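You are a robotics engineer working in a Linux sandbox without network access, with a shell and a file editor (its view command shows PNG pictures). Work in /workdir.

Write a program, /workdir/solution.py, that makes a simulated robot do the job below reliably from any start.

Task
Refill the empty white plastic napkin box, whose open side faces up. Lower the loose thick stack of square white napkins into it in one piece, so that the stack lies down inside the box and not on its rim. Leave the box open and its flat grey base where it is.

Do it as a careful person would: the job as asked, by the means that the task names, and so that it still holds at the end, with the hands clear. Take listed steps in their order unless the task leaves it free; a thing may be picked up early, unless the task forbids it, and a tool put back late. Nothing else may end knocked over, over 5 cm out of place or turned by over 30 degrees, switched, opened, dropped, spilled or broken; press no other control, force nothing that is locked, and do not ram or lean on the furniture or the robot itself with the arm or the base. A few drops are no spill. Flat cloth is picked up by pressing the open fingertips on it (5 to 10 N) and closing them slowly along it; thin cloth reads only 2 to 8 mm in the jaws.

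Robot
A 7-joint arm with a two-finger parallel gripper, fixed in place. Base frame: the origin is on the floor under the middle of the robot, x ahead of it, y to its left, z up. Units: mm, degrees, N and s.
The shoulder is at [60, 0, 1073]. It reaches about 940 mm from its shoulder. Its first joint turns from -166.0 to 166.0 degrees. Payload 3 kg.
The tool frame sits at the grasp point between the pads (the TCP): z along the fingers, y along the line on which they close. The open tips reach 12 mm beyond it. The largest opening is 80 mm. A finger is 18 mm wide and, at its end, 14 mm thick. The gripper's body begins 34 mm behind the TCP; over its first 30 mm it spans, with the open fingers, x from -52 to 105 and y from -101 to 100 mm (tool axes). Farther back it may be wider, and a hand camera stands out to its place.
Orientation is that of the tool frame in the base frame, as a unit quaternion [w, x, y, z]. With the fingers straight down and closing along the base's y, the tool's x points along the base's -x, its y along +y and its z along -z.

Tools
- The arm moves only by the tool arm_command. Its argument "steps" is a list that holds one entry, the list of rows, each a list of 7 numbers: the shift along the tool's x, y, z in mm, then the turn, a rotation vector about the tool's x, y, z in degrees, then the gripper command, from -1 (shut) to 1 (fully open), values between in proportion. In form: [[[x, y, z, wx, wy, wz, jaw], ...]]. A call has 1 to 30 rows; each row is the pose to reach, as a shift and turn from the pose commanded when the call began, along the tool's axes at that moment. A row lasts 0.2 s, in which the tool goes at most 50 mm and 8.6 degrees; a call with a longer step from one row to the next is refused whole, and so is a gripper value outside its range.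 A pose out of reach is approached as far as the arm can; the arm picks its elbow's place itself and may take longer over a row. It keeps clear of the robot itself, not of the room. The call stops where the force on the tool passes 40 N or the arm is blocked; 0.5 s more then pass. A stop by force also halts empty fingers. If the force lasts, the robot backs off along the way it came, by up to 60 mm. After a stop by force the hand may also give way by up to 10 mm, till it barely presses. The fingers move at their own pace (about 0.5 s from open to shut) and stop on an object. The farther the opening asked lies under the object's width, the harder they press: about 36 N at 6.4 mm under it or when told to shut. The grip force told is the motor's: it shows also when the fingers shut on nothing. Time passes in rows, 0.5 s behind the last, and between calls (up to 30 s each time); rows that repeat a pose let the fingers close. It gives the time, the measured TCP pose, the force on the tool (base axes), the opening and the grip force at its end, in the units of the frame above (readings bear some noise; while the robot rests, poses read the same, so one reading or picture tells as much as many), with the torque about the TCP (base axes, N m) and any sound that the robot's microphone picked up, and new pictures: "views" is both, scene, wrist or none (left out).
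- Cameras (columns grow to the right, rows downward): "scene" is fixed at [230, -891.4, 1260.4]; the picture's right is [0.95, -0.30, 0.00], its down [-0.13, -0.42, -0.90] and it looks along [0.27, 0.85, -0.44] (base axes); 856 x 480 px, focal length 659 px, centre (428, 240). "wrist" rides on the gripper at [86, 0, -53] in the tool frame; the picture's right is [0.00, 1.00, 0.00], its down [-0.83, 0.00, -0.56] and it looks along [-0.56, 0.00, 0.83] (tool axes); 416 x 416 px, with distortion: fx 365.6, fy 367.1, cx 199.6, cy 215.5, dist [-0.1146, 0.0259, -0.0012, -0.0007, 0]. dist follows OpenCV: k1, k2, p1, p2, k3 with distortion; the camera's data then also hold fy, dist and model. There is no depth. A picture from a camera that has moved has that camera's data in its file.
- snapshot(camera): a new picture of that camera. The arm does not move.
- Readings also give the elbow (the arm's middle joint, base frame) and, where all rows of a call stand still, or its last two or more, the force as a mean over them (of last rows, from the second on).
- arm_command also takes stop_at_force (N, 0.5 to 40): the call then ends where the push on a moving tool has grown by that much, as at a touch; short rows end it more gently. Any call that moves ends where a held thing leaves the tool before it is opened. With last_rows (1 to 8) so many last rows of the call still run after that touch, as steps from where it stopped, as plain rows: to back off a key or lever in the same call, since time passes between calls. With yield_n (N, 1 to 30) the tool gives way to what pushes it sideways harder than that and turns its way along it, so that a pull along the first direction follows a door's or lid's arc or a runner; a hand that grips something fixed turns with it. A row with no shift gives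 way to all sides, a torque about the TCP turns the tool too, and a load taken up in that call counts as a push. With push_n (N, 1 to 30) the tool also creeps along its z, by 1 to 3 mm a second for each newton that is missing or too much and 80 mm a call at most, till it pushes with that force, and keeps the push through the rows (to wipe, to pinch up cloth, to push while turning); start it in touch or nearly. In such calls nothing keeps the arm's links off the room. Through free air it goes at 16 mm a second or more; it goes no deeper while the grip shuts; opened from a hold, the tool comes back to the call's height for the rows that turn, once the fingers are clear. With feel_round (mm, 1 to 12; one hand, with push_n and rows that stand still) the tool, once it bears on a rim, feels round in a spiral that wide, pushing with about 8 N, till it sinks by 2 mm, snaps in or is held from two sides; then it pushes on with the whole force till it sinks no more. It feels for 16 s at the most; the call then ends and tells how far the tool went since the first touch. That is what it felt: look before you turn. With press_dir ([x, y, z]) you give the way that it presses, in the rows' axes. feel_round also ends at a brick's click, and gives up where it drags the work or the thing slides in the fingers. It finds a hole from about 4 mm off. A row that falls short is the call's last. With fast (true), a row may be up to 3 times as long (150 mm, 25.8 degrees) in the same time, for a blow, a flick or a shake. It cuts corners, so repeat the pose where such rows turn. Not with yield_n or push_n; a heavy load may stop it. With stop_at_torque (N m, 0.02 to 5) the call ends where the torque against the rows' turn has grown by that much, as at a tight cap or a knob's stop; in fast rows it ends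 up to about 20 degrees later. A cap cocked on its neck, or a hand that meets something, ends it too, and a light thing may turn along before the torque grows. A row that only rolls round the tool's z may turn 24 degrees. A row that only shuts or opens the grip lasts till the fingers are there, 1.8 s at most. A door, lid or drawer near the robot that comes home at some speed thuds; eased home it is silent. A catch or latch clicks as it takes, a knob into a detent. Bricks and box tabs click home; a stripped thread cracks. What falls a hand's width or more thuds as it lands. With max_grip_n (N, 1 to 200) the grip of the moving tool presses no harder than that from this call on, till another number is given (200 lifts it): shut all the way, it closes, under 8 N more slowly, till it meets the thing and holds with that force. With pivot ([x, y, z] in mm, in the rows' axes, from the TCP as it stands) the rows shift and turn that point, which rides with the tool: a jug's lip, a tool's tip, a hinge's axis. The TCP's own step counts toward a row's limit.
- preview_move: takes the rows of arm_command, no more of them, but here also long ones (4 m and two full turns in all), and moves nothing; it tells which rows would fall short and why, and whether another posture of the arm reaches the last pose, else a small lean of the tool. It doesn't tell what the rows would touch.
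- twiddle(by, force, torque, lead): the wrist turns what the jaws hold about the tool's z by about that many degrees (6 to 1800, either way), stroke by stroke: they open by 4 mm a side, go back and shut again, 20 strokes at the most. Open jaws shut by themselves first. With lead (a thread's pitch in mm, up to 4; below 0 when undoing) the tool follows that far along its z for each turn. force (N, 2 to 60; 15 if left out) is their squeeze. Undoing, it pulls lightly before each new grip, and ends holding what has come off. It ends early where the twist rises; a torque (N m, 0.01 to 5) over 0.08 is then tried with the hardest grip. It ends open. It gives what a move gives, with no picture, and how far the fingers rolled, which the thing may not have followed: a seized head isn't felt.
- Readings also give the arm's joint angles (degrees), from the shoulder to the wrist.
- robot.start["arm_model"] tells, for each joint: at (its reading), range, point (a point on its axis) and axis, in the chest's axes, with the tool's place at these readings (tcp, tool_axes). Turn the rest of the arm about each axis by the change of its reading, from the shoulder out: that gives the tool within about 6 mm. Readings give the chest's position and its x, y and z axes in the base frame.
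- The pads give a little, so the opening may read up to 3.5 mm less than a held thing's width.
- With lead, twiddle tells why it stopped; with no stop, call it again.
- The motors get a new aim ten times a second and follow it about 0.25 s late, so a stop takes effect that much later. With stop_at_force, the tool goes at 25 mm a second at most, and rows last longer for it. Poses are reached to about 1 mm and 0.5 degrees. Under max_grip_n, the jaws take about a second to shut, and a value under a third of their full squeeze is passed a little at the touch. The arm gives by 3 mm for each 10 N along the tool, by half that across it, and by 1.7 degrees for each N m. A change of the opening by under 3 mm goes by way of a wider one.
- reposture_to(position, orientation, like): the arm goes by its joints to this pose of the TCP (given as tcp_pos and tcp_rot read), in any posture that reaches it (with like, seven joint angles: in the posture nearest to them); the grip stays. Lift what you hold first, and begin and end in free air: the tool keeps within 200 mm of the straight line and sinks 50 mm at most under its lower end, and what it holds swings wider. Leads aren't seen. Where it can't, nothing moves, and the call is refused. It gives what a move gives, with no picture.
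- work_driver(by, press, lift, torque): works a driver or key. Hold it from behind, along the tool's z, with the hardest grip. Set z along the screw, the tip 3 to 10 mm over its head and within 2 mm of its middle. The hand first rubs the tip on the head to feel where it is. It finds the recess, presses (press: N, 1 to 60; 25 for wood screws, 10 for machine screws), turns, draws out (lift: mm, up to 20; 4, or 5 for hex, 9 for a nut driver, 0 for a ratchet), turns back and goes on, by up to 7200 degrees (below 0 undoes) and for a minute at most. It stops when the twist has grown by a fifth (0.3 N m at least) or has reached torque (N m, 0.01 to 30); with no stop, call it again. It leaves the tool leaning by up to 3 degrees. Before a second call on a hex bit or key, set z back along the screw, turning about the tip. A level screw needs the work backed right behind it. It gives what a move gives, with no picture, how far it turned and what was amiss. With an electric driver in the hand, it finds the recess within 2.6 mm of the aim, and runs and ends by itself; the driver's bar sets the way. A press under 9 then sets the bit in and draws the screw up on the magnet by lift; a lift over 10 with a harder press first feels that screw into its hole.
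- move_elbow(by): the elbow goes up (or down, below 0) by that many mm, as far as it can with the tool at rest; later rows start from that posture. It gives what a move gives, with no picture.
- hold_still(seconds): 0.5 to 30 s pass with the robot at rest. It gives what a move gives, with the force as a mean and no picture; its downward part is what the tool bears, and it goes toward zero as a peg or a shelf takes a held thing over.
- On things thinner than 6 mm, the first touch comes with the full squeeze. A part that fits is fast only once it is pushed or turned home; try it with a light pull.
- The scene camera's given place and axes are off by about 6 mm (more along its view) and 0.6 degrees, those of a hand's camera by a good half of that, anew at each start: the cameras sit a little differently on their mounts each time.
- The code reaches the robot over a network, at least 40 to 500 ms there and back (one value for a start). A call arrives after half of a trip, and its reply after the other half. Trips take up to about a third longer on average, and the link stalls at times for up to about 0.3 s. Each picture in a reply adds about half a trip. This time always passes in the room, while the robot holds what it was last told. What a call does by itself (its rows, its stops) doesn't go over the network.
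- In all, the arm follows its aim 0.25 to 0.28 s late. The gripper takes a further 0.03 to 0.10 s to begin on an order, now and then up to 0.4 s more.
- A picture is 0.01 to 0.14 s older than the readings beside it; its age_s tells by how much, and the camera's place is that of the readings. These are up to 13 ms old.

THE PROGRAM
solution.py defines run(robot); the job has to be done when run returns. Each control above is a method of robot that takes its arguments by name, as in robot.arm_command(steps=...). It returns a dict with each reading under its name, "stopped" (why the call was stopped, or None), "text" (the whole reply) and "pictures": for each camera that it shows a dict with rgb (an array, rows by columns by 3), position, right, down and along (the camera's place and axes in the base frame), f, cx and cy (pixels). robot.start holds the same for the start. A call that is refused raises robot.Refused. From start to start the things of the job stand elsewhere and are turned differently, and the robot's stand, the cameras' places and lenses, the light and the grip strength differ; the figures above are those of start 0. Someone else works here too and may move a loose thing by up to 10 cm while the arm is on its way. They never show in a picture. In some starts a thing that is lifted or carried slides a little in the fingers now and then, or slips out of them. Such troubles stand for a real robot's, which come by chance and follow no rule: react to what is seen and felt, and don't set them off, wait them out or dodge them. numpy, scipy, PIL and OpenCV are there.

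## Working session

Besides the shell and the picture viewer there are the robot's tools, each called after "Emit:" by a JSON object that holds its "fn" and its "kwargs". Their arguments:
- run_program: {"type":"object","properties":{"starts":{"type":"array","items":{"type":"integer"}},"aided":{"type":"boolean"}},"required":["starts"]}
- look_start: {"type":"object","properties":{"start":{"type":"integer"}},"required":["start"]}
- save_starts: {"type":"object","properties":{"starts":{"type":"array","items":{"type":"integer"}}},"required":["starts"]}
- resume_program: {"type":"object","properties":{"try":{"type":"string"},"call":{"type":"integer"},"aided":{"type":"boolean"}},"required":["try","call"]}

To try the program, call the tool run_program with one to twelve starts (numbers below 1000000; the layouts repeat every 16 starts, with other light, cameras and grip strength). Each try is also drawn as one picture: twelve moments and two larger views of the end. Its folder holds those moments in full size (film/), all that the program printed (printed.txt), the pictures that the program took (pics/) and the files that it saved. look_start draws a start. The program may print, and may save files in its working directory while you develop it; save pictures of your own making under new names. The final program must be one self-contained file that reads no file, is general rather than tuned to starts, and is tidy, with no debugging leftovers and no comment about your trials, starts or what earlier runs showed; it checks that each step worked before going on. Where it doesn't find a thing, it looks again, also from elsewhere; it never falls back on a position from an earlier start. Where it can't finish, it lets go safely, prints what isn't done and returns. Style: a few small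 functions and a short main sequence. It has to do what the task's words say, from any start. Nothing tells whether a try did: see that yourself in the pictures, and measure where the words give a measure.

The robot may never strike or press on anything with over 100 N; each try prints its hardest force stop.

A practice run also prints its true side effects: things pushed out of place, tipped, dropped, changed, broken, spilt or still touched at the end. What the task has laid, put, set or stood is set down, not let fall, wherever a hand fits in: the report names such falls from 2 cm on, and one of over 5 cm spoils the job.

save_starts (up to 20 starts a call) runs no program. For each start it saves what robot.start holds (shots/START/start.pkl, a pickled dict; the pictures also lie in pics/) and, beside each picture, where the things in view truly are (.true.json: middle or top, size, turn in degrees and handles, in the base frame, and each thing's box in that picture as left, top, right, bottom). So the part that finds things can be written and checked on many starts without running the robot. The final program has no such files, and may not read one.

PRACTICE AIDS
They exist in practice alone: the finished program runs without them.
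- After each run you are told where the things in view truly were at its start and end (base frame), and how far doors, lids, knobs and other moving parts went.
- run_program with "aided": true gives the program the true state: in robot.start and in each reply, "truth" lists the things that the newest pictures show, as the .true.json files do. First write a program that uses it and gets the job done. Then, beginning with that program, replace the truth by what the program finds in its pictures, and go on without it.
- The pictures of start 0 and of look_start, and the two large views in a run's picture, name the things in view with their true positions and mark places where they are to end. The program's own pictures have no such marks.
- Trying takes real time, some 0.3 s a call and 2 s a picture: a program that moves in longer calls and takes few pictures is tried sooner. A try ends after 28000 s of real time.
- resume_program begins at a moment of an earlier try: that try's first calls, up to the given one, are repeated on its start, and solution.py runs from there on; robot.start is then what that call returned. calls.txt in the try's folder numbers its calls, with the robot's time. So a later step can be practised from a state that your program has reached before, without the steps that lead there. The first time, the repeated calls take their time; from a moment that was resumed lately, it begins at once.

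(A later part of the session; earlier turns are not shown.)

Emit:
{"fn": "run_program", "kwargs": {"starts": [942008,942025,942042,942059,942076,942093,942110,942127,266014,377013,188004,299009]}}

```text
start 942008: the program ran to its end; ended at 98 s after 71 calls; force stops 0; side effects: none; picture: runs/038_start942008/film.png
truly, at the start (base frame, mm): napkin stack middle [438.0, 368.0, 767.0]; napkin wrapper middle [318.0, 655.0, 769.0]
truly, at the end (base frame, mm): napkin stack middle [560.0, 220.0, 769.0]; napkin box top [562.0, 218.0, 753.0], turned 34.0 degrees; napkin box middle [562.0, 218.0, 780.0], turned 34.0 degrees
The stack lies in the box.

start 942025: the program ran to its end; ended at 104 s after 72 calls; force stops 0; side effects: none; picture: runs/038_start942025/film.png
truly, at the start (base frame, mm): napkin stack middle [438.0, 438.0, 767.0]
truly, at the end (base frame, mm): napkin stack middle [707.0, 498.0, 769.0]; napkin box top [707.0, 498.0, 753.0], turned -141.0 degrees; napkin box middle [707.0, 498.0, 780.0], turned -141.0 degrees; napkin box base middle [666.0, 666.0, 757.0], turned -43.0 degrees
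The stack lies in the box.

start 942042: the program ran to its end; ended at 96 s after 67 calls; force stops 0; side effects: none; picture: runs/038_start942042/film.png
truly, at the start (base frame, mm): napkin stack middle [570.0, -100.0, 767.0]; napkin box top [503.0, -389.0, 753.0], turned 83.0 degrees; napkin box middle [503.0, -389.0, 780.0], turned 83.0 degrees
truly, at the end (base frame, mm): napkin stack middle [501.0, -388.0, 769.0]; napkin box top [503.0, -389.0, 753.0], turned 83.0 degrees; napkin box middle [503.0, -389.0, 780.0], turned 83.0 degrees
The stack lies in the box.

start 942059: the program ran to its end; ended at 87 s after 71 calls; force stops 0; side effects: none; picture: runs/038_start942059/film.png
truly, at the start (base frame, mm): napkin stack middle [438.0, 368.0, 767.0]
truly, at the end (base frame, mm): napkin stack middle [683.0, 343.0, 769.0]; napkin box top [682.0, 345.0, 753.0], turned 28.0 degrees; napkin box middle [682.0, 345.0, 780.0], turned 28.0 degrees; napkin box base middle [666.0, 596.0, 757.0], turned -43.0 degrees
The stack lies in the box.

start 942076: the program ran to its end; ended at 115 s after 71 calls; force stops 0; side effects: none; picture: runs/038_start942076/film.png
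truly, at the start (base frame, mm): napkin stack middle [403.0, 403.0, 767.0]
truly, at the end (base frame, mm): napkin stack middle [615.0, 337.0, 769.0]; napkin box top [617.0, 336.0, 753.0], turned -147.0 degrees; napkin box middle [617.0, 336.0, 780.0], turned -147.0 degrees; napkin box base middle [631.0, 631.0, 757.0], turned -43.0 degrees
The stack lies in the box.

start 942093: the program ran to its end; ended at 89 s after 71 calls; force stops 0; side effects: none; picture: runs/038_start942093/film.png
truly, at the start (base frame, mm): napkin stack middle [438.0, 439.0, 767.0]; napkin box middle [717.0, 359.0, 780.0], turned -59.0 degrees
truly, at the end (base frame, mm): napkin stack middle [718.0, 359.0, 769.0]; napkin box top [719.0, 360.0, 753.0], turned -55.0 degrees; napkin box middle [719.0, 360.0, 780.0], turned -55.0 degrees; napkin box base middle [666.0, 667.0, 757.0], turned -43.0 degrees
The stack lies in the box.

start 942110: the program ran to its end; ended at 86 s after 68 calls; force stops 0; side effects: none; picture: runs/038_start942110/film.png
truly, at the start (base frame, mm): napkin stack middle [368.0, 368.0, 767.0]; napkin box top [511.0, 114.0, 753.0], turned 48.0 degrees; napkin box middle [511.0, 114.0, 780.0], turned 48.0 degrees
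truly, at the end (base frame, mm): napkin stack middle [514.0, 113.0, 769.0]; napkin box top [514.0, 113.0, 753.0], turned 49.0 degrees; napkin box middle [514.0, 113.0, 780.0], turned 49.0 degrees
The stack lies in the box.

start 942127: the program ran to its end; ended at 97 s after 68 calls; force stops 0; side effects: none; picture: runs/038_start942127/film.png
truly, at the start (base frame, mm): napkin stack middle [520.0, -100.0, 767.0]; napkin box top [356.0, -251.0, 753.0], turned -84.0 degrees; napkin box middle [356.0, -251.0, 780.0], turned -84.0 degrees
truly, at the end (base frame, mm): napkin stack middle [353.0, -248.0, 769.0]; napkin box top [355.0, -250.0, 753.0], turned -84.0 degrees; napkin box middle [355.0, -250.0, 780.0], turned -84.0 degrees
The stack lies in the box.

start 266014: the program ran to its end; ended at 99 s after 68 calls; force stops 0; side effects: none; picture: runs/038_start266014/film.png
truly, at the start (base frame, mm): napkin stack middle [368.0, 368.0, 767.0]; napkin box top [511.0, 114.0, 753.0], turned 48.0 degrees; napkin box middle [511.0, 114.0, 780.0], turned 48.0 degrees
truly, at the end (base frame, mm): napkin stack middle [513.0, 113.0, 769.0]; napkin box top [514.0, 113.0, 753.0], turned 49.0 degrees; napkin box middle [514.0, 113.0, 780.0], turned 49.0 degrees
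The stack lies in the box.

start 377013: the program ran to its end; ended at 89 s after 73 calls; force stops 0; side effects: none; picture: runs/038_start377013/film.png
truly, at the start (base frame, mm): napkin stack middle [403.0, 332.0, 767.0]; napkin box top [803.0, 147.0, 753.0], turned 157.0 degrees; napkin box middle [803.0, 147.0, 780.0], turned 157.0 degrees
truly, at the end (base frame, mm): napkin stack middle [804.0, 151.0, 769.0]; napkin box top [804.0, 151.0, 753.0], turned 163.0 degrees; napkin box middle [804.0, 151.0, 780.0], turned 163.0 degrees; standing paper napkin middle [1018.0, -29.0, 840.0]; full napkin box middle [1018.0, -28.0, 785.0], turned -37.0 degrees; full napkin box base middle [1018.0, -28.0, 757.0], turned -37.0 degrees; salt shaker middle [1145.0, 156.0, 794.0], turned -45.0 degrees
The stack lies in the box.

start 188004: the program ran to its end; ended at 91 s after 78 calls; force stops 0; side effects: none; picture: runs/038_start188004/film.png
truly, at the start (base frame, mm): napkin stack middle [332.0, -474.0, 767.0]
truly, at the end (base frame, mm): napkin stack middle [393.0, -777.0, 769.0]; napkin box top [393.0, -779.0, 753.0], turned 146.0 degrees; napkin box middle [393.0, -779.0, 780.0], turned 146.0 degrees; napkin box base middle [560.0, -702.0, 757.0], turned -133.0 degrees
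The stack lies in the box.

start 299009: the program ran to its end; ended at 79 s after 69 calls; force stops 0; side effects: none; picture: runs/038_start299009/film.png
truly, at the start (base frame, mm): napkin stack middle [438.0, 368.0, 767.0]; napkin box top [580.0, 167.0, 753.0], turned -98.0 degrees; napkin box middle [580.0, 167.0, 780.0], turned -98.0 degrees
truly, at the end (base frame, mm): napkin stack middle [576.0, 165.0, 769.0]; napkin box top [579.0, 167.0, 753.0], turned -98.0 degrees; napkin box middle [579.0, 167.0, 780.0], turned -98.0 degrees
The stack lies in the box.
```

View /workdir/runs/038_start188004/film.png

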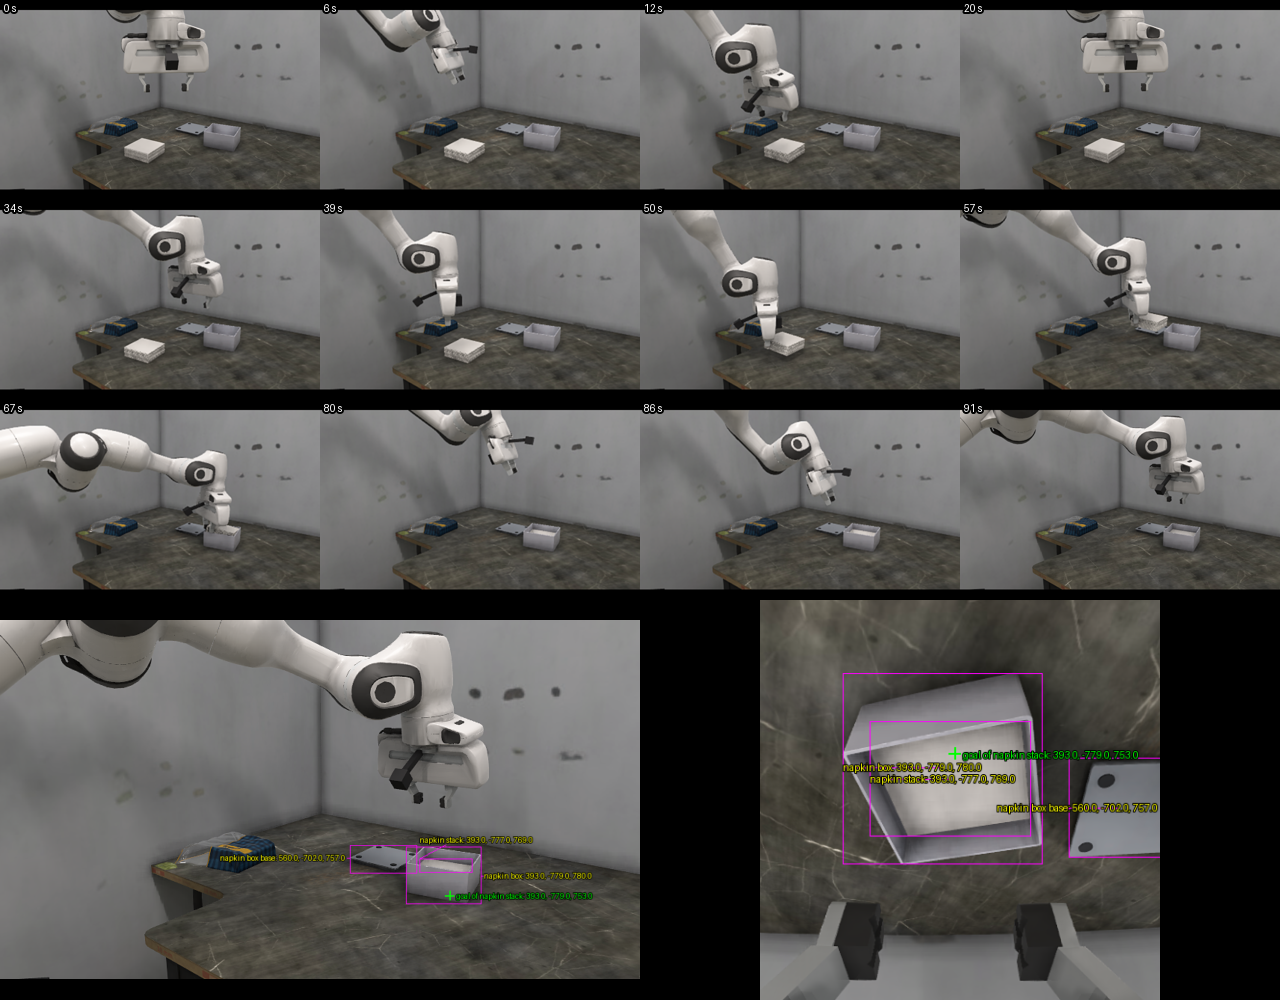

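```bash
cd /workdir && cmp main.py solution.py && echo same && python -m py_compile solution.py && (grep -nE "open\(|truth|pickle|imwrite|np\.save|np\.load" solution.py || echo "no file access or truth") && cat runs/03[678]_*/printed.txt | sort | uniq -c
```

```text
same
no file access or truth
     36 The stack lies in the box.
```

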